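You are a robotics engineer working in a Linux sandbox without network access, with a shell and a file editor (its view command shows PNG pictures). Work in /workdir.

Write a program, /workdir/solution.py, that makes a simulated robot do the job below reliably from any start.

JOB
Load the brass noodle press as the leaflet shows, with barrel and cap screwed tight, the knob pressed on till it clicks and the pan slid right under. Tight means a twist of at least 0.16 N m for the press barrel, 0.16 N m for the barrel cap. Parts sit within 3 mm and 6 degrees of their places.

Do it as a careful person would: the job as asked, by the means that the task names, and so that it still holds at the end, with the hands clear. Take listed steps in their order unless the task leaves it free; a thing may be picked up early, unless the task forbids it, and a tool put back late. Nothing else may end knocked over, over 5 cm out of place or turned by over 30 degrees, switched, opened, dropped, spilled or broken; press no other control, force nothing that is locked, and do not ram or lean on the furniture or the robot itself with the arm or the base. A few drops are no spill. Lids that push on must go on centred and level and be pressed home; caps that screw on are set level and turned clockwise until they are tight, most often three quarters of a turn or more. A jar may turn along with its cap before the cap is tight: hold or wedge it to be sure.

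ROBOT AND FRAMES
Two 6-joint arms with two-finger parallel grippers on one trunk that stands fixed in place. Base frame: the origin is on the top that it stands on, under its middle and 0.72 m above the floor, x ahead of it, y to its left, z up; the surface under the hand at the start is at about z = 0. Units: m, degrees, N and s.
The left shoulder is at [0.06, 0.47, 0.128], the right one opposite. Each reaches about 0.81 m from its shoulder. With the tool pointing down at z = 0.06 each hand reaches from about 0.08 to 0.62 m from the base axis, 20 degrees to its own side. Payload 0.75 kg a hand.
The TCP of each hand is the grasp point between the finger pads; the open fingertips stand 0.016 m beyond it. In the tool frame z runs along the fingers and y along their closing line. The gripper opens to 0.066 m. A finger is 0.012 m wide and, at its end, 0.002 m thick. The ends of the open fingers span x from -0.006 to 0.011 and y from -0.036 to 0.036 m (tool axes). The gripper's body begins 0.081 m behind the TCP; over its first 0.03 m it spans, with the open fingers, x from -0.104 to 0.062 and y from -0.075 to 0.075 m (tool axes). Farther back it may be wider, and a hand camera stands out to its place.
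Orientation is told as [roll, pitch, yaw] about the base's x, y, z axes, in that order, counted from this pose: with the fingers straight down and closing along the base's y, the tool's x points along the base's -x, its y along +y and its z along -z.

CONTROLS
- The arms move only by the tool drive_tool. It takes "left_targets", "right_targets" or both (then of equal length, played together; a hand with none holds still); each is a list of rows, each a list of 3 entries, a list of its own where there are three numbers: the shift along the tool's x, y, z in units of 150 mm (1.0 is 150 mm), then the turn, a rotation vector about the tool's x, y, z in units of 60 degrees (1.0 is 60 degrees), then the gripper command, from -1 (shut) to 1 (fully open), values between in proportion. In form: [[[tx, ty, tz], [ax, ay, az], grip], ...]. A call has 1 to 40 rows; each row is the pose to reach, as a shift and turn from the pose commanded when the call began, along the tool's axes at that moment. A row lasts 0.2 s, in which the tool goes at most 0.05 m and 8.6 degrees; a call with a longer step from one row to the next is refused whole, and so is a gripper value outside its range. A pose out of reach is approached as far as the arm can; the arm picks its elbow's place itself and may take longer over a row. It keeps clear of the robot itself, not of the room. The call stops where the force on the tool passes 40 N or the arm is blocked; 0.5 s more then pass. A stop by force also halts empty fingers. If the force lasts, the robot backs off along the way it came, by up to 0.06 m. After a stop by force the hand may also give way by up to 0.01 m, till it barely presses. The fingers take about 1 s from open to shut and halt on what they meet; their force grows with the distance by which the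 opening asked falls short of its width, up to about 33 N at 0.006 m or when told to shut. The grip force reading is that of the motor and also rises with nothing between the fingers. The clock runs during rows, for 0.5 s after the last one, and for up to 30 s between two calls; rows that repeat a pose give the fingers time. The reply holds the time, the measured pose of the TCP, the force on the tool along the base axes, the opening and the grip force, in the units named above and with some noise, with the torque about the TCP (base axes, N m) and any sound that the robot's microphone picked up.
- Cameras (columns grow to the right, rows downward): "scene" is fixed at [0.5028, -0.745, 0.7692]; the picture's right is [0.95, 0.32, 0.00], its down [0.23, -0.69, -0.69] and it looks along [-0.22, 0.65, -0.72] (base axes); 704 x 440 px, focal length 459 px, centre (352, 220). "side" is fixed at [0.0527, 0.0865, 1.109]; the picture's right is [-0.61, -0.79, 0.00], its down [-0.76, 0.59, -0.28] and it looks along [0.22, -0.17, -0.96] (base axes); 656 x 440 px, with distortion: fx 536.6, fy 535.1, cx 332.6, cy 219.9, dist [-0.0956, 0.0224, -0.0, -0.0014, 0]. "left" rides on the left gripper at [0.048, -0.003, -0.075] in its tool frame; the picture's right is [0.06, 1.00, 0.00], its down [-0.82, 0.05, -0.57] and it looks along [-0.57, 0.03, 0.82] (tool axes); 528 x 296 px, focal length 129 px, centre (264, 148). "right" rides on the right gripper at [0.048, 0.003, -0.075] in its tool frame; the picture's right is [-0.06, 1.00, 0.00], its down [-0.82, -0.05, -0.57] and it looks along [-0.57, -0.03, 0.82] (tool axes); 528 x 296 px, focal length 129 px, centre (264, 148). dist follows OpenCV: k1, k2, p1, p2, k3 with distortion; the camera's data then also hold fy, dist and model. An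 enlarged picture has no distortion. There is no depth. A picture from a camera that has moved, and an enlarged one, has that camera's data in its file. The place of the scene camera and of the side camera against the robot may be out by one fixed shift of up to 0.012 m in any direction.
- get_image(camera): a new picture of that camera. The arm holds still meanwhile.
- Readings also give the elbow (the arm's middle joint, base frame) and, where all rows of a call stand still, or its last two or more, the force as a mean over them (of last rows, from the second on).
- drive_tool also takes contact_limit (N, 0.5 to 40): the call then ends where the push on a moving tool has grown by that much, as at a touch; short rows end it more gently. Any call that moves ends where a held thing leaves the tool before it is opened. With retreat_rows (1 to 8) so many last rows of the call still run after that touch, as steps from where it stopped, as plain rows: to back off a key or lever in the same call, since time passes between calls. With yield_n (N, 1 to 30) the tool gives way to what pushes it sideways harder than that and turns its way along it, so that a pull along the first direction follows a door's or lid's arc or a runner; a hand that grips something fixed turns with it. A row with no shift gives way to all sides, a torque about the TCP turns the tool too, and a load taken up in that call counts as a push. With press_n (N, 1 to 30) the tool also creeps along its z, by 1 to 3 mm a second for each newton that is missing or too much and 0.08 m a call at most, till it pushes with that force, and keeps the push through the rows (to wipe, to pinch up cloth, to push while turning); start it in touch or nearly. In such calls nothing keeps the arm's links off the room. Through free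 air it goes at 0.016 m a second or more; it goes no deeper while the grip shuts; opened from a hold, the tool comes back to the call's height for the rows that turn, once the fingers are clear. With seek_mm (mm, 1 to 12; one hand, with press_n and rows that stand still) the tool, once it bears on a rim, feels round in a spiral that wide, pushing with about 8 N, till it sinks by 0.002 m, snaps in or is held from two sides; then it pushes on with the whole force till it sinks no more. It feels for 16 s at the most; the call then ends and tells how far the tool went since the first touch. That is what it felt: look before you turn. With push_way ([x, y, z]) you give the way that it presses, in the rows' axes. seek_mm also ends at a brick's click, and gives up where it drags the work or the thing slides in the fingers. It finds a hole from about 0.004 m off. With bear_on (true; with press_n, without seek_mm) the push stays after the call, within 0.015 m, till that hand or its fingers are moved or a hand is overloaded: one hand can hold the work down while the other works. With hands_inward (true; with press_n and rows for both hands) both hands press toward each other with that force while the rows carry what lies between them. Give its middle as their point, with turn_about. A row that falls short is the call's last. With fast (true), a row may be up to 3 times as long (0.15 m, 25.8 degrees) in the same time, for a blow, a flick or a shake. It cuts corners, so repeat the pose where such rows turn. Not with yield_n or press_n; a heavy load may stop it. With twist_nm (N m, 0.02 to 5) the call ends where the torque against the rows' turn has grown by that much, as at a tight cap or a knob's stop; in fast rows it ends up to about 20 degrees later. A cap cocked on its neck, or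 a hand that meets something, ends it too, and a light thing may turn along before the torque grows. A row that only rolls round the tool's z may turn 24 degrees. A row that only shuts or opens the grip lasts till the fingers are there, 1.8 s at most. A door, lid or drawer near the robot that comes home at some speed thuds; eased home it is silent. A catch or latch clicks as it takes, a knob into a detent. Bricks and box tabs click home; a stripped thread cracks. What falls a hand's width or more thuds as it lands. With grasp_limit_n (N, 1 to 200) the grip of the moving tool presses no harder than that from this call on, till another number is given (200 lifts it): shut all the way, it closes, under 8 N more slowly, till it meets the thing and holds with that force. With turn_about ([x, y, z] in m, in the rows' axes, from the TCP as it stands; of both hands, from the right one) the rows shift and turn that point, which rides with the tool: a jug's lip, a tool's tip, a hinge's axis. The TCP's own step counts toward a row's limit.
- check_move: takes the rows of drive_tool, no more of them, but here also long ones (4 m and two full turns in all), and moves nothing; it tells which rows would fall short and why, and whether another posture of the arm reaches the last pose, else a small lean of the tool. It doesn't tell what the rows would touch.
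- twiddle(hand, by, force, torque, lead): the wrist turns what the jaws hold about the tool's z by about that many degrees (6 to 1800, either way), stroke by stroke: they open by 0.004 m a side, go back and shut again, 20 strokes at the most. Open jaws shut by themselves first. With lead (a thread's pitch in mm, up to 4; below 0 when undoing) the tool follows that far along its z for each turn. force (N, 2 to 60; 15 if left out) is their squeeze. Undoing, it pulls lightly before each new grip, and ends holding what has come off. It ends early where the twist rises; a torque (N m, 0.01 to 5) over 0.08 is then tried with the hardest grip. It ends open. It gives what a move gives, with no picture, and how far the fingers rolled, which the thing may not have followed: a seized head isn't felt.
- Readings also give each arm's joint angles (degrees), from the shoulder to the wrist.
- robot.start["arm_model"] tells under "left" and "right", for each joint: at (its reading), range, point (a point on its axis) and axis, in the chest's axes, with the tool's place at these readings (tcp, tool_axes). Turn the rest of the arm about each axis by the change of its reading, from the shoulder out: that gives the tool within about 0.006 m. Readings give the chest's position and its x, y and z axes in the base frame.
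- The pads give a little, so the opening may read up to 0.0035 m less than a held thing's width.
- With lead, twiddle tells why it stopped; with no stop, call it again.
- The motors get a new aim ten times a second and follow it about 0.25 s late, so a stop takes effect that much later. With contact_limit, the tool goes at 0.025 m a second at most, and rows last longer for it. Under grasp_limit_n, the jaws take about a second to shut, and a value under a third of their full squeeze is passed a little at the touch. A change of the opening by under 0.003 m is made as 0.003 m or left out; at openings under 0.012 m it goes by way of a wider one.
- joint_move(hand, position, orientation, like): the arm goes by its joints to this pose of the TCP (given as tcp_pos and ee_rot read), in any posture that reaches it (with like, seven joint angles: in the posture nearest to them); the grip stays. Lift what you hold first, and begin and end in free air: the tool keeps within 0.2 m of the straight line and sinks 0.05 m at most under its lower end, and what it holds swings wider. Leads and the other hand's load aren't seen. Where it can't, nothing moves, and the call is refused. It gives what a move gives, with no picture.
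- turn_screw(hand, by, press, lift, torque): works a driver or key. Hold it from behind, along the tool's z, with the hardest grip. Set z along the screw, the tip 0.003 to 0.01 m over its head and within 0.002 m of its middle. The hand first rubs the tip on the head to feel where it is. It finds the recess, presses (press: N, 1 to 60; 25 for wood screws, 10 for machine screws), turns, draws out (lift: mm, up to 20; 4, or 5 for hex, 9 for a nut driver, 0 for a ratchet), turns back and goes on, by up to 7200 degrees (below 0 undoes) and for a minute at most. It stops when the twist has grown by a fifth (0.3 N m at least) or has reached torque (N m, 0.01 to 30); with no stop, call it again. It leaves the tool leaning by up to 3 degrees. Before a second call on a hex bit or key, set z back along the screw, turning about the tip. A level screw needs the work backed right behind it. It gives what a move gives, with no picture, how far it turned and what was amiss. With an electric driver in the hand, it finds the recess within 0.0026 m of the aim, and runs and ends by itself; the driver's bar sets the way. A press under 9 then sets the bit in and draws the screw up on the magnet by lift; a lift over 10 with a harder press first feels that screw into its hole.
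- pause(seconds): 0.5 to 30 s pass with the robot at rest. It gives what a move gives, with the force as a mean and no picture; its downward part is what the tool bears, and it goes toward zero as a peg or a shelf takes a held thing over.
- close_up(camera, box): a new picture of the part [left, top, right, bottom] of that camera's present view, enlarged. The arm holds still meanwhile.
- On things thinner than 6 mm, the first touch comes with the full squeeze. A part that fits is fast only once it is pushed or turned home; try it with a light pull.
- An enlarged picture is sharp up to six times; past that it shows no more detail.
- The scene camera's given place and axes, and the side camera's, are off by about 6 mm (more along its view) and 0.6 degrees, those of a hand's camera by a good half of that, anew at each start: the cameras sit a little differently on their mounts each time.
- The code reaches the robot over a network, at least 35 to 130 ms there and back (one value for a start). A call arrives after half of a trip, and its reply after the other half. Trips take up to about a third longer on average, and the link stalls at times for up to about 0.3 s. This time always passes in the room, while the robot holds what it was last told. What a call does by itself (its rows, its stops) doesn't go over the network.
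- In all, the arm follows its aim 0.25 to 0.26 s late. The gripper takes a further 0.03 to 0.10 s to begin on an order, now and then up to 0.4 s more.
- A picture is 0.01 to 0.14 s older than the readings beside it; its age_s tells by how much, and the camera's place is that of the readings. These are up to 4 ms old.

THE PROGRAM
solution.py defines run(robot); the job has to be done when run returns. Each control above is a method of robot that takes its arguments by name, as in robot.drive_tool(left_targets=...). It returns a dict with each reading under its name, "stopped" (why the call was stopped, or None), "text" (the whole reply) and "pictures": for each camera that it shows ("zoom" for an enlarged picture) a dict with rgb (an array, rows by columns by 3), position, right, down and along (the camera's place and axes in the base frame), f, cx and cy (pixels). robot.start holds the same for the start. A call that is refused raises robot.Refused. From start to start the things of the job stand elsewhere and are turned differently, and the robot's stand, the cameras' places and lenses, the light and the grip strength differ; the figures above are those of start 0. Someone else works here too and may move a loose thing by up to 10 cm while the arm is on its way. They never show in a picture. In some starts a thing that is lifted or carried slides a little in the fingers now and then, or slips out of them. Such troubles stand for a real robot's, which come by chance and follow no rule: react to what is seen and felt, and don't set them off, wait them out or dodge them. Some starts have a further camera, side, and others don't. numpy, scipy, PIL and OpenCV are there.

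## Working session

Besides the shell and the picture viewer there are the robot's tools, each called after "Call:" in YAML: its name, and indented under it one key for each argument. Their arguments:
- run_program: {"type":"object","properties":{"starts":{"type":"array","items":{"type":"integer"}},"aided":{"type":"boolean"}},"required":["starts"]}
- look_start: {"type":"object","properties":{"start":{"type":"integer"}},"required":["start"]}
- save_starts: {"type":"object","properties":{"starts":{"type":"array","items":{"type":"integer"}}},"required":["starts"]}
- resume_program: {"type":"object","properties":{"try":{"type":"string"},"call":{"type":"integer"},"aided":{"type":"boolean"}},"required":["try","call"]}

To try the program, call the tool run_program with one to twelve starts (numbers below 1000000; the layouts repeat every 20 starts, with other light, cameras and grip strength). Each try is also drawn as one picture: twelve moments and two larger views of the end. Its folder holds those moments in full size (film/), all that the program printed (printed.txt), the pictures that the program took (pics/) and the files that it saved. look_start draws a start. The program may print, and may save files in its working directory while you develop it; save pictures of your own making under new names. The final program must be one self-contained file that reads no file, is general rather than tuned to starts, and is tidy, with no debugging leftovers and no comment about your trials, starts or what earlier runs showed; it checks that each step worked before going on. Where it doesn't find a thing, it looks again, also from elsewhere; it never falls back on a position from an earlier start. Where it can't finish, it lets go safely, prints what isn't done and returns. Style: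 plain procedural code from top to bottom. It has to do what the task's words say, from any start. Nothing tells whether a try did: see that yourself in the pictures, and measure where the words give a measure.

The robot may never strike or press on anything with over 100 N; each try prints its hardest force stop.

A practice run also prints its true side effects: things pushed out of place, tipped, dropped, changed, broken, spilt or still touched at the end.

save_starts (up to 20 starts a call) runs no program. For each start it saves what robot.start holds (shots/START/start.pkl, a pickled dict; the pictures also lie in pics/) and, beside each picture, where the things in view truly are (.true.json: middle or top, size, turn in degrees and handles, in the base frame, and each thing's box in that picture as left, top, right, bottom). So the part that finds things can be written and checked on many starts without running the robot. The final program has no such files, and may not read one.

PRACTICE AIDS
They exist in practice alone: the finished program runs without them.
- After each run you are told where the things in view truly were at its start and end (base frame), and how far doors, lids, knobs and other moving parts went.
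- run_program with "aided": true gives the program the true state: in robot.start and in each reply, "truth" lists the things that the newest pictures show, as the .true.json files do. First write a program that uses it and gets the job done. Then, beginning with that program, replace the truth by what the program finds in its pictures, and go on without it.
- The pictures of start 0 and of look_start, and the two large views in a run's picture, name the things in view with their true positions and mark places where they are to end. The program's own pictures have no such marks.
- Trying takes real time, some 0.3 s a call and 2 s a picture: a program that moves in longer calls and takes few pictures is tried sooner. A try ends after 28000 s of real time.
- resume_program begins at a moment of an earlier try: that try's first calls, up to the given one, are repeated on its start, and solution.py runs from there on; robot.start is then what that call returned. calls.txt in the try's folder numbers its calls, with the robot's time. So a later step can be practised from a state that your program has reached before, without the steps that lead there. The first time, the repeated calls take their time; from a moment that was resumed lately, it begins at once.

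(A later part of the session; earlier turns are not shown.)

```bash
cd /workdir && cat src/9*.py
```

```text
# ---------------------------------------------------------------- fitting parts together

# Heights of a part's foot over the table: where it must be centred, where it comes to rest, where it ends.
HEIGHTS = {"die cup": (0.097, 0.09, 0.09), "dough": (0.107, 0.0932, 0.0932), "barrel": (0.099, 0.096, 0.09),
           "piston": (0.17, 0.138, 0.138), "cap": (0.17, 0.1668, 0.1608), "knob": (0.226, 0.2156, 0.2134)}
ROD_TIP, CAP_HOLE, CAP_TOP, PITCH = 0.088, 0.0115, 0.0164, 0.002


def press_so_far(world):
    """The stand and the parts fitted to it, as one body in the stand's frame."""
    things, into = world["things"], inv(world["things"]["stand"])
    return join(SHAPES["stand"], *[moved(SHAPES[name], into @ things[name]) for name in world["fitted"]])


def views_of_work(world, arm, points, alone=False):
    """Views of points at the press, each camera set right by the press's outline. The hand's own comes first."""
    stand, press, other = world["things"]["stand"], press_so_far(world), other_arm(world, arm)
    others, views = bodies(world, ["stand", *world["fitted"]]), [look(world, arm, points)]
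    if not alone:
        views += [] if is_parked(other) else [look(world, other, points)]
        views += [look_fixed(world, camera, points) for camera in world["cameras"]]
    for view in views:
        found = fit([view], press, stand, [0.002] * 3 + [0.006] * 3, 0.003, others, shift(*np.mean(points, 0)))
        view["sure"] = found["score"] > 0.35 and found["score"] * found["count"] > 13
        view["error"] = stand @ inv(found["pose"]) if view["sure"] else np.eye(4)
        view["pose"] = view["error"] @ view["pose"]
        view["covers"] = [(body, view["error"] @ pose) for body, pose in view["covers"]]
    return views[:1] + [view for view in views[1:] if view["sure"]]


def hand_error(world, arm, name):
    """Where the hand truly is against where its joints tell, as seen on a part at the press."""
    return views_of_work(world, arm, corners(name, world["things"][name], 0.04), alone=True)[0]["error"]


def aim(world, arm, pose):
    """Looks at the held part and the press together; returns the tool pose that would give the part a pose."""
    name, held = arm["held"]
    points = np.concatenate([corners(name, true_tool(arm) @ held, 0.01), corners(name, pose, 0.025)])
    own, *rest = views_of_work(world, arm, points)
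    error = own["error"]
    fit_load(world, arm, [own, *rest] if own["sure"] else [own], error @ true_tool(arm))
    if rest and not own["sure"]:
        told = true_tool(arm) @ arm["held"][1]
        found = fit(rest, load_shape(arm), told, [0.004, 0.004, 0.002] + [0.01] * 3, 0.005, bodies(world, [name]))
        error = found["pose"] @ inv(told) if found["score"] > 0.35 else error
    return inv(error) @ tool_for(arm, pose, error @ true_tool(arm))


def lowered(world, arm, height):
    """The world as it will be once the arm has brought the held part's foot down to a height."""
    tool = raised(true_tool(arm), height - (true_tool(arm) @ arm["held"][1])[Z, 3])
    return dict(world, arms={**world["arms"], arm["hand"]: dict(arm, read=joints_for(arm, tool) - arm["offsets"])})


def watch(world, arm):
    """Gives the other hand's camera a side view of the place for the held part, where it can have one."""
    watcher, (gate, rest, _) = other_arm(world, arm), HEIGHTS[arm["held"][0]]
    try:
        place = viewpoint(lowered(world, arm, rest), watcher, on_axis(world, gate)[:3, 3], 0.26, tilt=49 * DEG)
        travel(world, watcher, place)
    except Setback:
        park(world, watcher)


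def enter(world, arm, gate, depth, short):
    """Centres the held part over a gate and lowers it by depth beyond; it may stay short of that by so much.

    The last tries aim a little off, in the direction that the hand's camera judges worst.
    """
    name, ahead = arm["held"][0], unit(np.cross(true_tool(arm)[:3, Y], [0, 0, 1]))
    for nudge in (0, 0, 0.0012, -0.0012):
        place = shift(*nudge * ahead) @ gate
        goal = aim(world, arm, place)
        go_straight(arm, raised(goal, 0.012), 0.008)
        creep(arm, raised(goal, 0.006), arm["held"][1][:3, 3], step=0.003)
        goal = aim(world, arm, place)
        creep(arm, raised(goal, -depth), arm["held"][1][:3, 3], depth)
        goal = aim(world, arm, place)
        reached = inv(goal @ arm["held"][1]) @ true_tool(arm) @ arm["held"][1]
        if reached[Z, 3] < short - depth and lean_of(reached) < 8 * DEG:
            return
        go_straight(arm, raised(goal, 0.02), 0.008)
    raise Setback(f"the {name} does not go into its place")


def on_axis(world, height):
    return raised(world["things"]["stand"], height)


def rod_tip(world):
    return shift(*apply(world["things"]["piston"], [0, 0, ROD_TIP]))


def nearest_arm(world):
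    return min(world["arms"].values(), key=lambda arm: norm(arm["shoulder"] - world["things"]["stand"][:3, 3]))


def inspect(world, arm, name, guesses):
    """Measures where a part at the press is, favouring the first guess, and tells whether it shows."""
    views = views_of_work(world, arm, corners(name, guesses[0], 0.025))
    spread = [0.003, 0.003, 0.0005, 0.003, 0.003, 0.03] if name == "pan" else [0.003, 0.003, 0.004, 0.06, 0.06, 0.03]
    fits = [fit(views, SHAPES[name], pose, spread, 0.004, bodies(world, [name])) for pose in guesses]
    found = max(fits, key=lambda entry: entry["score"] + 0.08 * (entry is fits[0]))
    if found["score"] > 0.35:
        world["things"][name] = right_way_round(views, name, found["pose"])
    return found["score"] > 0.35


def place_at_press(world, name):
    """A part's foot in the stand's frame."""
    return (inv(world["things"]["stand"]) @ world["things"][name])[:3, 3]


def is_seated(world, name, highest):
    """Tells whether a part stands on the press's axis, at most so high."""
    place = place_at_press(world, name)
    return (norm(place[:2]) < 0.0035 and HEIGHTS[name][2] - 0.004 < place[Z] < highest
            and lean_of(world["things"][name]) < 6 * DEG)


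def check_seat(world, arm, name, height, play):
    shows = inspect(world, arm, name, [on_axis(world, height), world["things"][name]])
    if not shows or not is_seated(world, name, height + play):
        raise Setback(f"the {name} does not seem to sit in its place")


def put_in(world, name):
    """Brings a part to the press, lowers it into its place and lets go."""
    gate, rest, _ = HEIGHTS[name]
    if is_seated(world, name, rest + 0.004):
        return
    top = {"barrel": HEIGHTS["piston"][1], "cap": HEIGHTS["knob"][0]}.get(name, gate)
    arm = fetch(world, name, [on_axis(world, rest), on_axis(world, top + 0.022)])
    watch(world, arm)
    if name == "barrel":
        enter(world, arm, on_axis(world, top - 0.008), 0.008, 0.005)
    if name == "cap":
        enter(world, arm, raised(rod_tip(world), -CAP_HOLE), 0.012, 0.006)
    if name in ("dough", "piston"):
        enter(world, arm, on_axis(world, gate), gate - rest - 0.002, 0.003)
    else:
        enter(world, arm, on_axis(world, gate), gate - rest + 0.002, 0.006 if name == "die cup" else 0.004)
    let_go(world, arm)
    check_seat(world, arm, name, rest, 0.004)


def screw(world, name):
    """Turns a part that rests on its thread clockwise, stroke by stroke, until it is tight."""
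    _, rest, end = HEIGHTS[name]
    axis, arm = world["things"]["stand"][:3, 3], nearest_arm(world)
    bearing = np.arctan2(*(axis - arm["shoulder"])[[Y, X]])
    top, grip = 2 * middle_of(name)[Z], {"barrel": 0.054, "cap": 0.007}[name]
    park(world, other_arm(world, arm))
    arm["asked"] = OPEN
    travel(world, arm, hand_pose(*axis[:2], rest + top + 0.03, bearing, 15 * DEG))
    back = inv(hand_error(world, arm, name))
    go_straight(arm, back @ hand_pose(*axis[:2], rest + grip + 0.01, bearing), 0.01)
    twist, firm, turned = 0.0, 0.0, 0.0
    for stroke in range(7):
        roll(arm, -160 * DEG - arm["command"][5])
        height = max(rest - 0.0017 * stroke, end) + grip
        goal = back @ hand_pose(*axis[:2], height, heading_of(true_tool(arm) @ DOWN))
        go_straight(arm, raised(goal, 0.007), 0.01)
        creep(arm, goal, np.zeros(3), step=0.003)
        set_grip(arm, 0)
        while arm["command"][5] < 150 * DEG and twist < 0.45 and firm < 40 * DEG:
            step = 15 * DEG if twist < 0.18 else 3 * DEG
            twist, turned = roll(arm, step), turned + step
            firm = firm + step if twist > 0.27 else 0.0
        set_grip(arm, OPEN)
        if twist >= 0.45 or firm >= 40 * DEG:
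            break
    roll(arm, -arm["command"][5])
    go_straight(arm, back @ hand_pose(*axis[:2], rest + top + 0.04, bearing, 15 * DEG), 0.01)
    if twist < 0.27:
        raise Setback(f"the {name} does not get tight")
    if turned < 0.85 * (rest - end) / PITCH * 2 * np.pi:
        check_seat(world, arm, name, end, 0.0025)
    world["things"][name] = on_axis(world, end)


def hold_rod(world, arm):
    """Grips the piston's rod with the fingers lying on the cap, so that a push on the rod spares the dough."""
    cap, later = world["things"]["cap"], lowered(world, other_arm(world, arm), HEIGHTS["knob"][2])
    choices = hand_pose(0, 0, CAP_TOP + 0.009, SPINS, np.array([[-75], [-67.5], [75]]) * DEG) @ shift(*-PAD)
    later["things"] = {name: pose for name, pose in world["things"].items() if name != "piston"}
    tool = cap @ best_grip(later, arm, "cap", [cap, raised(cap, 0.005)], choices)
    arm["asked"] = open_width("piston")
    travel(world, arm, raised(tool @ shift(0, 0, -0.07), 0.005))
    for distance in (0.03, 0):
        back = inv(hand_error(world, arm, "cap"))
        close_in(arm, raised(back @ tool @ shift(0, 0, -distance), 0.003))
    go_straight(arm, raised(back @ tool, -0.009), 0.005, free=False)
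    set_grip(arm, 0)
    if abs(arm["opening"] + 0.001 - GRIPS["piston"][1]) > 0.003:
        raise Setback("the fingers missed the rod")


def sight_rod(world, arm):
    """Measures how the rod leans in the cap's hole."""
    upright, hole = world["things"]["piston"], raised(world["things"]["cap"], CAP_TOP)
    views = views_of_work(world, arm, corners("piston", upright, 0.02))
    spread = [0.0005, 0.0005, 0.001, 0.02, 0.02, 0.01]
    found = fit(views, SHAPES["piston"], upright, spread, 0.003, bodies(world, ["piston"]), hole)
    if found["score"] > 0.35:
        world["things"]["piston"] = found["pose"]


def leave_rod(arm):
    relax(arm)
    set_grip(arm, open_width("piston"))
    go_straight(arm, raised(true_tool(arm), 0.005), 0.005, free=False)
    go_straight(arm, true_tool(arm) @ shift(0, 0, -0.06), 0.012)


def press_knob(world, name):
    """Sets the knob on the rod and presses it until it clicks, while the other hand holds the rod."""
    gate, rest, end = HEIGHTS[name]
    world["things"]["piston"] = on_axis(world, HEIGHTS["piston"][2])
    arm = fetch(world, name, [on_axis(world, end), on_axis(world, gate + 0.022)])
    holder = other_arm(world, arm)
    hold_rod(world, holder)
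    sight_rod(world, holder)
    enter(world, arm, rod_tip(world), gate - rest, 0.004)
    begin, sunk = true_tool(arm), 0.0
    for force in range(14, 64, 4):
        reply = push(arm, joints_for(arm, raised(begin, -sunk)), np.array([0, 0, -force]))
        sunk = (begin - true_tool(arm))[Z, 3]
        if any(sound in str(reply.get("heard")) for sound in ("snap", "click")):
            break
        if force == 62 or reply["stopped"] or sunk > 0.01:
            raise Setback("the knob did not click")
    relax(arm)
    release(world, arm)
    world["things"][name] = raised(rod_tip(world), end - gate)
    world["fitted"].add(name)
    go_straight(arm, raised(true_tool(arm), 0.035), 0.01)
    leave_rod(holder)
    park(world, holder)


# The pan's x in the stand's frame: where it may first be let go, where again, and at the back stop.
PAN_STOPS = [-0.0597, -0.0277, -0.0037]


def pan_track(world, first=-np.inf, last=PAN_STOPS[-1]):
    """Poses of the pan from in front of the stand up to the back stop, or a stretch of them.

    The track swerves where the robot's pole is in the way.
    """
    stand, rim = world["things"]["stand"], skin("pan", 0.004)
    rim = rim[rim[:, Z] > 0.036] * [1, 1, 0.5]
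    track, side, yaw = [], 0, 0
    for x in np.arange(PAN_STOPS[-1], max(first - 0.006, -0.15), -0.008):
        sides, yaws = np.mgrid[side - 10:side + 11, yaw - 6:yaw + 7].reshape(2, -1)
        poses = stand @ shift(x, sides * MM, 0.014) @ turn(Z, yaws * DEG)
        legs = distance_to(apply(poses, rim), "stand", stand).min(1)
        pole = distance_to(apply(poses, rim), "pole foot", np.eye(4)).min(1)
        cost = np.maximum(1 - legs / 0.003, 0) ** 2 + np.maximum(1 - pole / 0.012, 0) ** 2
        k = np.argmin(cost + 0.002 * abs(sides) + 0.004 * abs(yaws))
        track, side, yaw = [poses[k]] * int(x < last + 0.001) + track, sides[k], yaws[k]
        if distance_to(apply(raised(poses[k], 0.045), rim), "stand", stand).min() > 0.009:
            break
    return track


def guide(world, arm, track):
    """Leads the held pan through poses as far as it will go.

    Returns the true joint angles at the beginning and at each pose that it has reached.
    """
    error, trail = aim(world, arm, track[0]) @ arm["held"][1] @ inv(track[0]), [true_joints(arm)]
    for pose in track:
        for _ in range(5):
            make_up(arm, error @ pose @ inv(arm["held"][1]))
            off = (inv(error @ pose) @ true_tool(arm) @ arm["held"][1])[:3, 3]
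            if (off[X] > -0.002 and abs(off[Y]) < 0.002) or norm(arm["force"]) > 18:
                break
        if off[X] < -0.004 or norm(arm["force"]) > 18:
            relax(arm)
            break
        trail.append(true_joints(arm))
    return trail


def enter_pan(world):
    """Carries the pan to the stand and brings its front half in between the legs. Returns the arm."""
    *track, last = pan_track(world, last=PAN_STOPS[0])
    track = [raised(pose, 0.01) for pose in [*track, last]] + [raised(last, 0.002)]
    arm = fetch(world, "pan", [*track[::-1], raised(track[0], 0.025)])
    close_in(arm, raised(aim(world, arm, track[0]), 0.008))
    for side in (0, -0.004, 0.004):
        trial = [pose @ shift(0, side * ramp(k, len(track) - 2, 3), 0) for k, pose in enumerate(track)]
        close_in(arm, aim(world, arm, trial[0]))
        trail = guide(world, arm, trial)
        if len(trail) >= len(trial):
            return arm
        follow(arm, trail[::-1], 0.01, free=False)
    raise Setback("the pan jams between the legs")


def take_handle(world, track):
    """Grips the handle of the pan that lies in the stand, in a way that suits the track ahead. Returns the arm."""
    choices = np.array([shift(-along, 0, 0.004) @ grips("pan") for along in (0, 0.01, 0.02)])
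    way = [*track[::-1], raised(track[0], 0.05)]
    arm = min(world["arms"].values(), key=lambda arm: effort(world, arm, "pan", way, choices).min())
    park(world, other_arm(world, arm))
    reach_round(world, arm, "pan", best_grip(world, arm, "pan", way, choices))
    grasp(world, arm, "pan")
    return arm


def pan_is_in(world, pose):
    """Tells whether a pan at this pose is in between the legs."""
    x, y, z = (inv(world["things"]["stand"]) @ pose)[:3, 3]
    return PAN_STOPS[0] - 0.015 < x < 0.02 and abs(y) < 0.015 and 0.008 < z < 0.03


def on_plate(world, pose):
    """The pose of a pan that has come down on the stand's plate."""
    return raised(levelled(pose), 0.014 - pose[Z, 3])


def push_home(arm, way):
    """Lets the held pan settle flat on the plate, takes it again and pushes it lightly against the back stop."""
    relax(arm)
    set_grip(arm, open_width("pan"))
    set_grip(arm, 0)
    push(arm, true_joints(arm), 3 * way)
    relax(arm)


def slide_pan(world, name):
    """Slides the pan under the press, right up to the back stop."""
    seat = world["things"]["stand"] @ shift(PAN_STOPS[-1], 0, 0.014)
    arm, x = None, place_at_press(world, name)[X]
    if not pan_is_in(world, world["things"][name]):
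        arm, x = enter_pan(world), PAN_STOPS[0]
    for stop in [stop for stop in PAN_STOPS[1:-1] if stop > x + 0.005] + PAN_STOPS[-1:]:
        track, x = pan_track(world, min(x, stop), stop), stop
        if arm is not None and not np.isfinite(effort(world, arm, name, track, holds(arm)).min()):
            let_go(world, arm)
        if arm is None or arm["held"] is None:
            arm = take_handle(world, track)
        guide(world, arm, track)
    go_straight(arm, raised(aim(world, arm, seat), 0.008), 0.008, free=False)
    creep(arm, raised(aim(world, arm, seat), -0.002), arm["held"][1][:3, 3], 0.002)
    push_home(arm, seat[:3, X])
    let_go(world, arm)
    shows = inspect(world, arm, name, [on_plate(world, world["things"][name]), seat])
    x, y, _ = place_at_press(world, name)
    if not shows or np.hypot(min(x - PAN_STOPS[-1], 0), y) > 0.0022:
        raise Setback("the pan does not seem to be right under the press")


# ---------------------------------------------------------------- the job

def back_off(world, arm):
    """Brings a hand into free air. It lets go of a pan that is between the legs."""
    if arm["held"] and arm["held"][0] == "pan" and pan_is_in(world, true_tool(arm) @ arm["held"][1]):
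        release(world, arm)
    if arm["held"]:
        lift(world, arm)
    else:
        set_grip(arm, max(arm["asked"], arm["opening"] + 0.025))
        go_straight(arm, raised(true_tool(arm), 0.01) @ shift(0, 0, -0.045), 0.01, free=False)
    reset_command(arm)


def clear_hands(world):
    """After a setback, frees the hands, puts down what they hold and parks them."""
    for arm in world["arms"].values():
        if has_lost(arm):
            name, pose = arm["held"]
            world["things"][name], arm["held"] = true_tool(arm) @ pose, None
    busy = [arm for arm in world["arms"].values() if arm["held"] or not is_parked(arm)]
    for arm in busy:
        relax(arm)
    for arm in sorted(busy, key=lambda arm: arm["held"] is None):
        back_off(world, arm)
    for arm in sorted(busy, key=lambda arm: arm["held"] is not None):
        if arm["held"]:
            put_aside(world, arm)
        park(world, arm)


def find_again(world, name):
    """Finds out where a part is now: at the press if it was there last, else anywhere."""
    last, guesses = world["things"].get(name), []
    if last is not None and name == "pan" and pan_is_in(world, last):
        guesses = [on_plate(world, last)]
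    if last is not None and name != "pan" and norm(place_at_press(world, name)[:2]) < 0.015:
        gate, rest, end = HEIGHTS[name]
        guesses = [on_axis(world, height) for height in (rest, end, gate)]
    arm = nearest_arm(world)
    for heading in (0, 45, -45) if guesses else ():
        travel(world, arm, viewpoint(world, arm, apply(guesses[0], middle_of(name)), 0.19, heading * DEG, 42 * DEG))
        if inspect(world, arm, name, guesses):
            return
    park(world, arm)
    survey(world, [name], fallen=True)
    if name not in world["things"]:
        raise Setback(f"the {name} is nowhere to be seen")


STEPS = [("die cup", [put_in]), ("dough", [put_in]), ("barrel", [put_in, screw]), ("piston", [put_in]),
         ("cap", [put_in, screw]), ("knob", [press_knob]), ("pan", [slide_pan])]


def fit_part(world, name, actions):
    """Does one step of the leaflet, trying again after setbacks. From the second on, it shuns the grip that failed."""
    world["shunned"] = []
    for attempt in range(8):
        try:
            if attempt > 0:
                clear_hands(world)
            if name not in world["fitted"]:
                if attempt > 0 or name not in world["things"]:
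                    find_again(world, name)
                for action in actions:
                    action(world, name)
            world["fitted"].add(name)
            return
        except (Setback, world["robot"].Refused) as trouble:
            print(f"Setback: {trouble}.")
            if attempt > 0:
                world["shunned"] += world["last_grip"]
    raise Setback(f"the {name} could not be fitted")


def run(robot):
    world = new_world(robot)
    try:
        get_bearings(world)
        survey(world, ["leaflet", "colander", "barrel", "cap", "die cup", "knob", "saucer", "dough", "pan", "piston"])
        for name, actions in STEPS:
            fit_part(world, name, actions)
        park_both(world)
        print("The press is loaded.")
        return
    except (Setback, robot.Refused) as trouble:
        print(f"Stopping: {trouble}. Not fitted:", ", ".join(name for name in PARTS if name not in world["fitted"]))
    for _ in range(3):
        try:
            return clear_hands(world)
        except (Setback, robot.Refused) as trouble:
            print(f"The hands are not clear: {trouble}.")
```

```bash
cd /workdir && cat src/4*.py src/5*.py
```

```text
# ---------------------------------------------------------------- arms

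SIDE = {"left": 1, "right": -1}
UPPER_ARM, FOREARM, HAND_LENGTH, ELBOW_KINK = 0.30594, 0.3, 0.1998, np.arctan2(0.06, 0.3)
LOWEST = np.array([-150, -90, 17, -150, 14, -170]) * DEG
HIGHEST = np.array([150, 62, 160, 150, 122, 170]) * DEG
FRICTION = np.array([0.16, 0.8, 0.5, 0.12, 0.24, 0.13]) * DEG
STIFFNESS = np.array([43, 265, 227, 10, 37, 10.4])
OPEN = 0.066
PAD = np.array([0.0027, 0, 0.009])


class Setback(Exception):
    """A step did not go as planned."""


def links(arm, joints):
    """The frames of forearm (at the elbow) and tool."""
    swing, shoulder, elbow, twist, bend, roll = np.moveaxis(joints, -1, 0)
    forearm = (shift(*arm["shoulder"]) @ turn(Z, swing) @ turn(Y, shoulder + ELBOW_KINK)
               @ shift(0, 0, UPPER_ARM) @ turn(Y, elbow - ELBOW_KINK))
    return forearm, (forearm @ shift(0, 0, FOREARM) @ turn(Z, twist) @ turn(Y, bend)
                     @ turn(Z, roll) @ shift(0, 0, HAND_LENGTH))


def tool_at(arm, joints):
    return links(arm, joints)[1]


def joints_for(arm, tool):
    """The joint angles that give a tool pose; beyond reach, those of the stretched arm."""
    wrist = tool[..., :3, 3] - tool[..., :3, Z] * HAND_LENGTH - arm["shoulder"]
    swing = np.arctan2(wrist[..., Y], wrist[..., X])
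    elbow = np.arccos(np.clip((norm(wrist) ** 2 - UPPER_ARM ** 2 - FOREARM ** 2) / (2 * UPPER_ARM * FOREARM), -1, 1))
    shoulder = (np.arctan2(norm(wrist[..., :2]), wrist[..., Z])
                - np.arctan2(FOREARM * np.sin(elbow), UPPER_ARM + FOREARM * np.cos(elbow)))
    rest = turn(Y, -shoulder - elbow) @ turn(Z, -swing) @ tool
    return np.stack([swing, shoulder - ELBOW_KINK, elbow + ELBOW_KINK, np.arctan2(rest[..., 1, 2], rest[..., 0, 2]),
                     lean_of(rest), np.arctan2(rest[..., 2, 1], -rest[..., 2, 0])], -1)


def slack(arm, joints):
    """How far the joints stay from the ends of their useful ranges; below 0 is out of reach."""
    read = joints - arm["offsets"]
    margin = np.minimum(read - LOWEST, HIGHEST - read)
    margin[..., 2] = np.minimum(margin[..., 2], joints[..., 2] - LOWEST[2])
    return margin.min(-1)


def read_pose(reply, hand):
    angles = Rotation.from_euler("xyz", reply[hand + "_ee_rot"], degrees=True)
    return from_vector(np.r_[reply[hand + "_tcp_pos"], angles.as_rotvec()]) @ DOWN


def new_arm(robot, hand):
    start = robot.start
    shoulder = np.add(start["arm_model"][hand]["point"][1], start["chest position"])
    picture = start["pictures"][hand]
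    arm = dict(robot=robot, hand=hand, shoulder=shoulder, offsets=np.zeros(6), mount=np.eye(4),
               camera=inv(read_pose(start, hand)) @ told_pose(picture), cast=colour_cast(picture),
               sightings=[], tips=None, way=np.zeros(6), drift=np.zeros(6), asked=OPEN, held=None, gripped=0.0,
               command=None)
    take_readings(arm, start)
    return arm


def take_readings(arm, reply):
    arm["read"] = joints_for(arm, read_pose(reply, arm["hand"]))
    arm["opening"], arm["force"] = reply[arm["hand"] + "_grip_width"], np.array(reply[arm["hand"] + "_ft_force"])


def true_joints(arm):
    return arm["read"] + arm["offsets"]


def true_tool(arm):
    return tool_at(arm, true_joints(arm))


def lead(arm, joints, way):
    """How far the command must lie beyond the joints, against gravity and friction."""
    forearm = -0.46 * DEG * np.sin(joints[1] + joints[2])
    sag = np.array([0, forearm - 1.25 * DEG * np.sin(joints[1] + ELBOW_KINK), forearm, 0, 0, 0])
    return sag + arm["drift"] + FRICTION * way


def guess_command(arm):
    """After a call that set the command by itself, takes it to be what holds the arm here."""
    arm["way"] = np.zeros(6)
    arm["command"] = arm["read"] + lead(arm, arm["read"], arm["way"])


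def reset_command(arm):
    """In free air, gives the arm a known command at the place where it is."""
    arm["drift"] = np.zeros(6)
    guess_command(arm)
    pose = tool_at(arm, arm["command"])
    angles = Rotation.from_matrix((pose @ DOWN)[:3, :3]).as_euler("xyz", degrees=True)
    take_readings(arm, arm["robot"].joint_move(hand=arm["hand"], position=pose[:3, 3].tolist(),
                                               orientation=angles.tolist()))


def has_lost(arm):
    return arm["held"] is not None and arm["opening"] < 0.6 * arm["gripped"]


def drive(arm, commands, **options):
    """Plays commanded joint angles, one row each, and returns the last reply."""
    for first in range(0, len(commands), 40):
        rows, part = [], commands[first:first + 40]
        for pose in inv(tool_at(arm, arm["command"])) @ tool_at(arm, np.array(part)):
            vector = to_vector(pose)
            rows.append([(vector[:3] / 0.15).tolist(), (vector[3:] / (60 * DEG)).tolist(),
                         float(2 * arm["asked"] / OPEN - 1)])
        reply = arm["robot"].drive_tool(**{arm["hand"] + "_targets": rows}, **options)
        take_readings(arm, reply)
        arm["command"] = part[-1]
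        # To keep clear of itself the robot cuts commands short; the joints then lag with no force to show for it.
        lag = abs(arm["command"] - arm["read"] - lead(arm, arm["read"], 0))[1:3].max()
        if reply["stopped"] or (norm(arm["force"]) < 9 and (lag > 2 * DEG or "out of reach" in reply["text"])):
            guess_command(arm)
        if reply["stopped"]:
            break
    if has_lost(arm):
        raise Setback(f"the {arm['held'][0]} slipped out of the fingers")
    return reply


def steps_between(arm, first, last, stride):
    """Joint angles from first (left out) to last, with the tool moving by stride at most."""
    count = 1
    while True:
        path = first + np.linspace(0, 1, count + 1)[:, None] * (last - first)
        poses = tool_at(arm, path)
        moves = np.array([to_vector(step) for step in inv(poses[:-1]) @ poses[1:]])
        excess = max(norm(moves[:, :3]).max() / stride, norm(moves[:, 3:]).max() / (7.5 * DEG))
        if excess <= 1:
            return list(path[1:])
        count = max(count + 1, int(count * excess))


def follow(arm, path, stride=0.04, free=True, **options):
    """Moves through true joint angles. In free air it also learns how the joints trail."""
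    commands, before, begin = [arm["command"]], arm["read"], arm["read"]
    for joints in np.array(path) - arm["offsets"]:
        moving = abs(joints - before) > 0.02 * DEG
        arm["way"] = np.where(moving, np.sign(joints - before), 0.5 * arm["way"])
        command = joints + lead(arm, joints, arm["way"])
        taut = before + lead(arm, before, arm["way"])
        if norm(joints - before) > 3 * DEG and norm(taut - commands[-1]) > 0.7 * DEG:
            commands += steps_between(arm, commands[-1], taut, 0.04)
        commands += steps_between(arm, commands[-1], command, stride if len(commands) > 1 else max(stride, 0.025))
        before = joints
    reply = drive(arm, commands[1:], **options)
    if reply["stopped"] and free:
        raise Setback(f"the {arm['hand']} arm was stopped: {reply['stopped']}")
    short = np.where(moving, joints - arm["read"], 0)
    if free and abs(short).max() > 2 * DEG and norm(arm["force"]) < 9:
        guess_command(arm)
        reply = follow(arm, [path[-1]], stride, False)
    elif free:
        arm["drift"] = np.clip(arm["drift"] + 0.4 * short, -0.8 * DEG, 0.8 * DEG)
    return reply


def straight(arm, goal, begin=None):
    """True joint angles along the straight line from the tool's pose to the goal."""
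    begin = true_tool(arm) if begin is None else begin
    vector = to_vector(inv(begin) @ goal)
    count = int(max(norm(vector[:3]) / 0.015, norm(vector[3:]) / (5 * DEG))) + 1
    return joints_for(arm, np.array([begin @ from_vector(vector * (k + 1) / count) for k in range(count)]))


def go_straight(arm, goal, stride=0.025, **options):
    return follow(arm, straight(arm, goal), stride, **options)


def steer(arm, move, point):
    """Shifts the command for a point of the tool. The wrist, which sticks least, makes the level part."""
    joints, tool = true_joints(arm), true_tool(arm)
    wrist = apply(tool, [0, 0, -HAND_LENGTH])
    lever = apply(tool, point) - wrist
    swing = np.array([-move[Y], move[X], 0]) / lever[Z]
    swung = shift(*wrist) @ from_vector(np.r_[0, 0, move[Z] - np.cross(swing, lever)[Z], swing]) @ shift(*-wrist) @ tool
    step, before = joints_for(arm, swung) - joints, arm["way"]
    arm["way"] = np.where((abs(step) > 0.1 * DEG) & [0, 1, 1, 0, 0, 0] & (move[Z] < 0), np.sign(step), before)
    return drive(arm, [arm["command"] + step + 0.6 * FRICTION * (arm["way"] - before)])


def creep(arm, goal, point, gate=0.0, step=0.002, give=0.006):
    """Lowers a point of the tool in short steps to where the goal has it. Returns the height left.

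    The point is kept on the goal's vertical, the more strictly the nearer it comes to the
    gate's height over the goal. The descent ends where the tool, bearing on something, falls
    behind by about give.
    """
    target, behind, waits = apply(goal, point), 0.0, 0
    while True:
        off = apply(true_tool(arm), point) - target
        if off[Z] < 0.0007 or behind > give * np.interp(arm["force"][Z], (4, 7, 18), (3, 1, 0)):
            return off[Z]
        astray = norm(off[:2]) > 0.0008 + 0.3 * abs(off[Z] - gate) and off[Z] > gate - 0.002 and waits < 4
        waits = waits + 1 if astray else 0
        down = 0.0 if astray else min(max(step, 0.3 * abs(off[Z] - gate)), 3 * step, max(off[Z], 0.0012))
        gain = 0.4 + 0.5 * ramp(norm(off[:2]), 0.0007, 0.002) if off[Z] > gate - 0.002 else 0.3
        if steer(arm, np.r_[-gain * off[:2], -down], point)["stopped"]:
            raise Setback(f"the {arm['hand']} hand ran into something")
        behind = max(behind + down - (off[Z] + target[Z] - apply(true_tool(arm), point)[Z]), -0.002)


def make_up(arm, goal):
    """Adds to the command most of what the joints fall short of a pose."""
    short = joints_for(arm, goal) - true_joints(arm)
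    drive(arm, steps_between(arm, arm["command"], arm["command"] + 0.75 * short, 0.02))


def close_in(arm, goal):
    """Goes to a pose in free air, as exactly as the joints allow."""
    go_straight(arm, goal, 0.012)
    for _ in range(4):
        if norm(true_tool(arm)[:3, 3] - goal[:3, 3]) > 0.0015:
            make_up(arm, goal)


def push(arm, joints, force):
    """Sets the command so far beyond true joint angles that the pads, if held there, push with a force."""
    pads = apply(tool_at(arm, joints + 1e-4 * np.eye(7, 6)), [PAD])[:, 0]
    command = joints - arm["offsets"] + lead(arm, joints, 0) + (pads[:6] - pads[6]) / 1e-4 @ force / STIFFNESS
    arm["way"] = np.zeros(6)
    return drive(arm, steps_between(arm, arm["command"], command, 0.02) + [command])


def relax(arm):
    """Takes back whatever the arm is pushing with."""
    push(arm, true_joints(arm), np.zeros(3))


def roll(arm, angle):
    """Turns the last joint alone. Returns the twist that it then bears."""
    count = int(abs(angle) / (20 * DEG)) + 1
    reply = drive(arm, [arm["command"] + np.eye(6)[5] * angle * (k + 1) / count for k in range(count)])
    if reply["stopped"]:
        raise Setback(f"the {arm['hand']} wrist was stopped: {reply['stopped']}")
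    return 0.5 * (reply[arm["hand"] + "_moment"][Z] + STIFFNESS[5] * (arm["command"] - arm["read"])[5])


def set_grip(arm, opening, force=200):
    """Opens or shuts the fingers with the arm at rest."""
    arm["asked"] = float(np.clip(opening, 0, OPEN))
    return drive(arm, [arm["command"]] * 2, grasp_limit_n=force)


# ---------------------------------------------------------------- keeping clear

def rod(radius, low, high):
    return (-radius, radius, -radius, radius, low, high, radius)


# Hulls are boxes (x from, to, y from, to, z from, to) with upright edges rounded by a radius.
HULLS = {
    "stand": [(-42, 42, -70, 70, 74, 90, 0), (-85, 62, -78, 78, 0, 14, 0), (-40, 40, 46, 64, 0, 90, 0),
              (-40, 40, -64, -46, 0, 90, 0), (-15, 15, -105, 105, 0, 9, 0), rod(23.5, 90, 97)],
    "die cup": [rod(19, 0, 17)],
    "dough": [rod(15, 0, 45)],
    "barrel": [rod(28, 0, 14.4), rod(23, 0, 80)],
    "piston": [rod(19, 0, 11), rod(5, 0, 88)],
    "cap": [rod(28, 0, 16.4)],
    "knob": [rod(14, 0, 15), rod(21, 15, 31)],
    "pan": [(-50, 50, -43, 43, 0, 40, 9), (-99, -50, -6, 6, 18, 38, 0)],
    "leaflet": [(0, 120, -210, 210, 0, 306, 0)],
    "saucer": [rod(43, 0, 6)],
    "colander": [rod(85, 0, 45), rod(105, 0, 80), rod(122, 80, 125), rod(150, 115, 127)],
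    "pole": [rod(18, 0, 900)],
    "pole foot": [rod(50, 0, 43), (-36, 36, -36, 36, 0, 58, 4), rod(32, 0, 98)],
    "arm base": [rod(105, 0, 25), rod(70, 0, 170)],
    "forearm": [rod(45, -60, 340)],
    "hand": [(-9, 16, -40, 40, -25, 16, 0), (-20, 29, -48, 48, -81, -25, 0), (-31, 64, -76, 76, -120, -68, 20),
             (-115, 0, -28, 28, -155, -92, 0), rod(42, -240, -110)],
}
POLE = shift(0, 0, 0.09) @ turn(Y, -16 * DEG)


def hand_balls(opening):
    """Balls (x, y, z, radius) that fill the gripper, in the tool frame."""
    balls = [(x, y, -90, 19) for x in (-12, 12) for y in range(-57, 58, 19)]
    balls += [(50, 0, -79, 14), (34, 0, -94, 12), (-38, 0, -128, 20), (-60, 0, -128, 20)]
    balls += [(x, y, z, 16) for x, z in [(-76, -136), (-87, -124), (-98, -112)] for y in (-11, 11)]
    balls += [(0, 0, z, 42) for z in (-130, -165, -200)]
    for z in np.linspace(14.3, -70, 13):
        low, high, thick = (np.interp(z, FINGER[:, 0], column) for column in FINGER.T[1:])
        balls += [(x, side * (opening / MM / 2 + y), z, 1) for x in np.linspace(low + 1, high - 1, 3)
                  for y in (1, thick - 1) for side in (1, -1)]
    return np.array(balls) * MM


def skin(name, spacing):
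    """Points spread over a thing's edges."""
    edges = SHAPES[name]["edges"]
    points = (edges[:, 0] + np.linspace(0, 1, 25)[:, None, None] * (edges[:, 1] - edges[:, 0])).reshape(-1, 3)
    return points[np.unique(np.round(points / spacing), axis=0, return_index=True)[1]]


def distance_to(points, name, pose):
    """The distance of points from a thing's hull, below 0 inside it."""
    local, nearest = apply(inv(pose), points) / MM, np.inf
    for *spans, radius in HULLS[name]:
        low, high = np.reshape(spans, (3, 2)).T
        beyond = abs(local - (low + high) / 2) - (high - low) / 2 + [radius, radius, 0]
        across = norm(np.maximum(beyond[..., :2], 0)) + np.minimum(beyond[..., :2].max(-1), 0) - radius
        both = np.stack([across, beyond[..., Z]], -1)
        nearest = np.minimum(nearest, norm(np.maximum(both, 0)) + np.minimum(both.max(-1), 0))
    return nearest * MM


def least_gap(points, things):
    return min(distance_to(points, *thing).min() for thing in things)


def obstacles(world, skip=()):
    fixed = [("pole", POLE), ("pole foot", np.eye(4))]
    fixed += [("arm base", shift(*arm["shoulder"][:2], 0)) for arm in world["arms"].values()]
    return fixed + [(name, pose) for name, pose in world["things"].items() if name not in skip]


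def other_arm(world, arm):
    return next(other for other in world["arms"].values() if other is not arm)


def clearance(world, arm, joints, balls, skip=()):
    """For each set of true joint angles, the least gap between arm and room."""
    forearm, tool = links(arm, np.atleast_2d(joints))
    points = np.concatenate([apply(tool, balls[:, :3]), apply(forearm, np.outer([0.1, 0.17, 0.24], [0, 0, 1]))], 1)
    radii = np.r_[balls[:, 3], [0.04] * 3]
    gaps = points[..., Z] + 0.006 * (radii < 0.002)
    other = other_arm(world, arm)
    for name, pose in [*obstacles(world, skip), *zip(("forearm", "hand"), links(other, true_joints(other)))]:
        near = norm(points - pose[:3, 3]).min(1) < norm(np.abs(HULLS[name]).max(0)[:6].reshape(3, 2).max(1)) * MM + 0.1
        gaps[near] = np.minimum(gaps[near], distance_to(points[near], name, pose))
    return np.minimum((gaps - radii).min(1), 0.05)


def arm_balls(arm):
    """The balls of the hand, and points on what it holds as balls of no size."""
    points = apply(arm["held"][1], skin(arm["held"][0], 0.012)) if arm["held"] else np.zeros((0, 3))
    return np.concatenate([hand_balls(arm["opening"]), np.pad(points, [(0, 0), (0, 1)])])


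def find_route(world, arm, ends, wide):
    """The shortest free route between two sets of true joint angles, over a cloud of waypoints; or None.

    Away from the ends it keeps a gap as wide as given to everything.
    """
    balls, random = arm_balls(arm), np.random.default_rng(int(wide / MM))
    gaps, spots = clearance(world, arm, ends, balls), tool_at(arm, ends)[:, :3, 3]

    def free(joints):
        away = norm(tool_at(arm, joints)[:, None, :3, 3] - spots)
        return clearance(world, arm, joints, balls) > np.minimum((gaps - 0.002 + 4 * wide * away).min(1), wide)

    def passable(first, last):
        path = np.array(steps_between(arm, first, last, 0.012))
        return all(free(path[k::4]).all() for k in (2, 0, 1, 3) if k < len(path))

    @lru_cache(None)
    def linked(i, j):
        return i == j or passable(points[i], points[j])

    if passable(*ends):
        return ends[1:]
    shares = np.clip(random.uniform(-0.7, 1.7, (240, 1)) + np.eye(6)[5] * random.normal(0, 0.4, (240, 1)), 0, 1)
    sideways = 0.6 + 2 * norm(spots[1] - spots[0])
    offsets = random.normal((0, 0, 0.9), (sideways, sideways, 0.6), (240, 3)) * random.uniform(0.02, 0.16, (240, 1))
    points = joints_for(arm, shift(*offsets.T) @ tool_at(arm, ends[0] + shares * (ends[1] - ends[0])))
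    points = np.concatenate([ends, points[(slack(arm, points) > 0) & free(points)]])
    lengths = norm((points[:, None] - points) * [1, 1, 1, 0.6, 0.6, 0.2]) + 0.05 * (1 - np.eye(len(points)))
    order = np.argsort(lengths[0, :, None] + lengths + lengths[1], axis=None)
    for i, j in zip(*np.unravel_index(order, lengths.shape)):
        if linked.cache_info().misses < 600 and linked(0, i) and linked(j, 1) and linked(i, j):
            return points[[k for k in dict.fromkeys((i, j, 1)) if k != 0]]
    return None


def travel(world, arm, goal):
    """Moves the tool to a pose through free air."""
    ends = np.array([true_joints(arm), joints_for(arm, goal)])
    if slack(arm, ends[1]) < -2 * DEG:
        raise Setback(f"the {arm['hand']} arm cannot reach the place")
    for wide in (0.025, 0.018, 0.013, 0.009):
        route = find_route(world, arm, ends, wide)
        if route is not None:
            return follow(arm, route, 0.045 if arm["held"] is None else 0.035)
    raise Setback(f"the {arm['hand']} arm has no free way")


def parking(arm):
    return hand_pose(0.24, 0.48 * SIDE[arm["hand"]], 0.3)


def is_parked(arm):
    return norm(true_tool(arm)[:3, 3] - parking(arm)[:3, 3]) < 0.05


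def park(world, arm):
    if not is_parked(arm):
        travel(world, arm, parking(arm))


def park_both(world):
    """Parks the hands, the one farther from the stand first."""
    stand = world["things"]["stand"][:2, 3]
    for arm in sorted(world["arms"].values(), key=lambda arm: -norm(true_tool(arm)[:2, 3] - stand)):
        park(world, arm)
```

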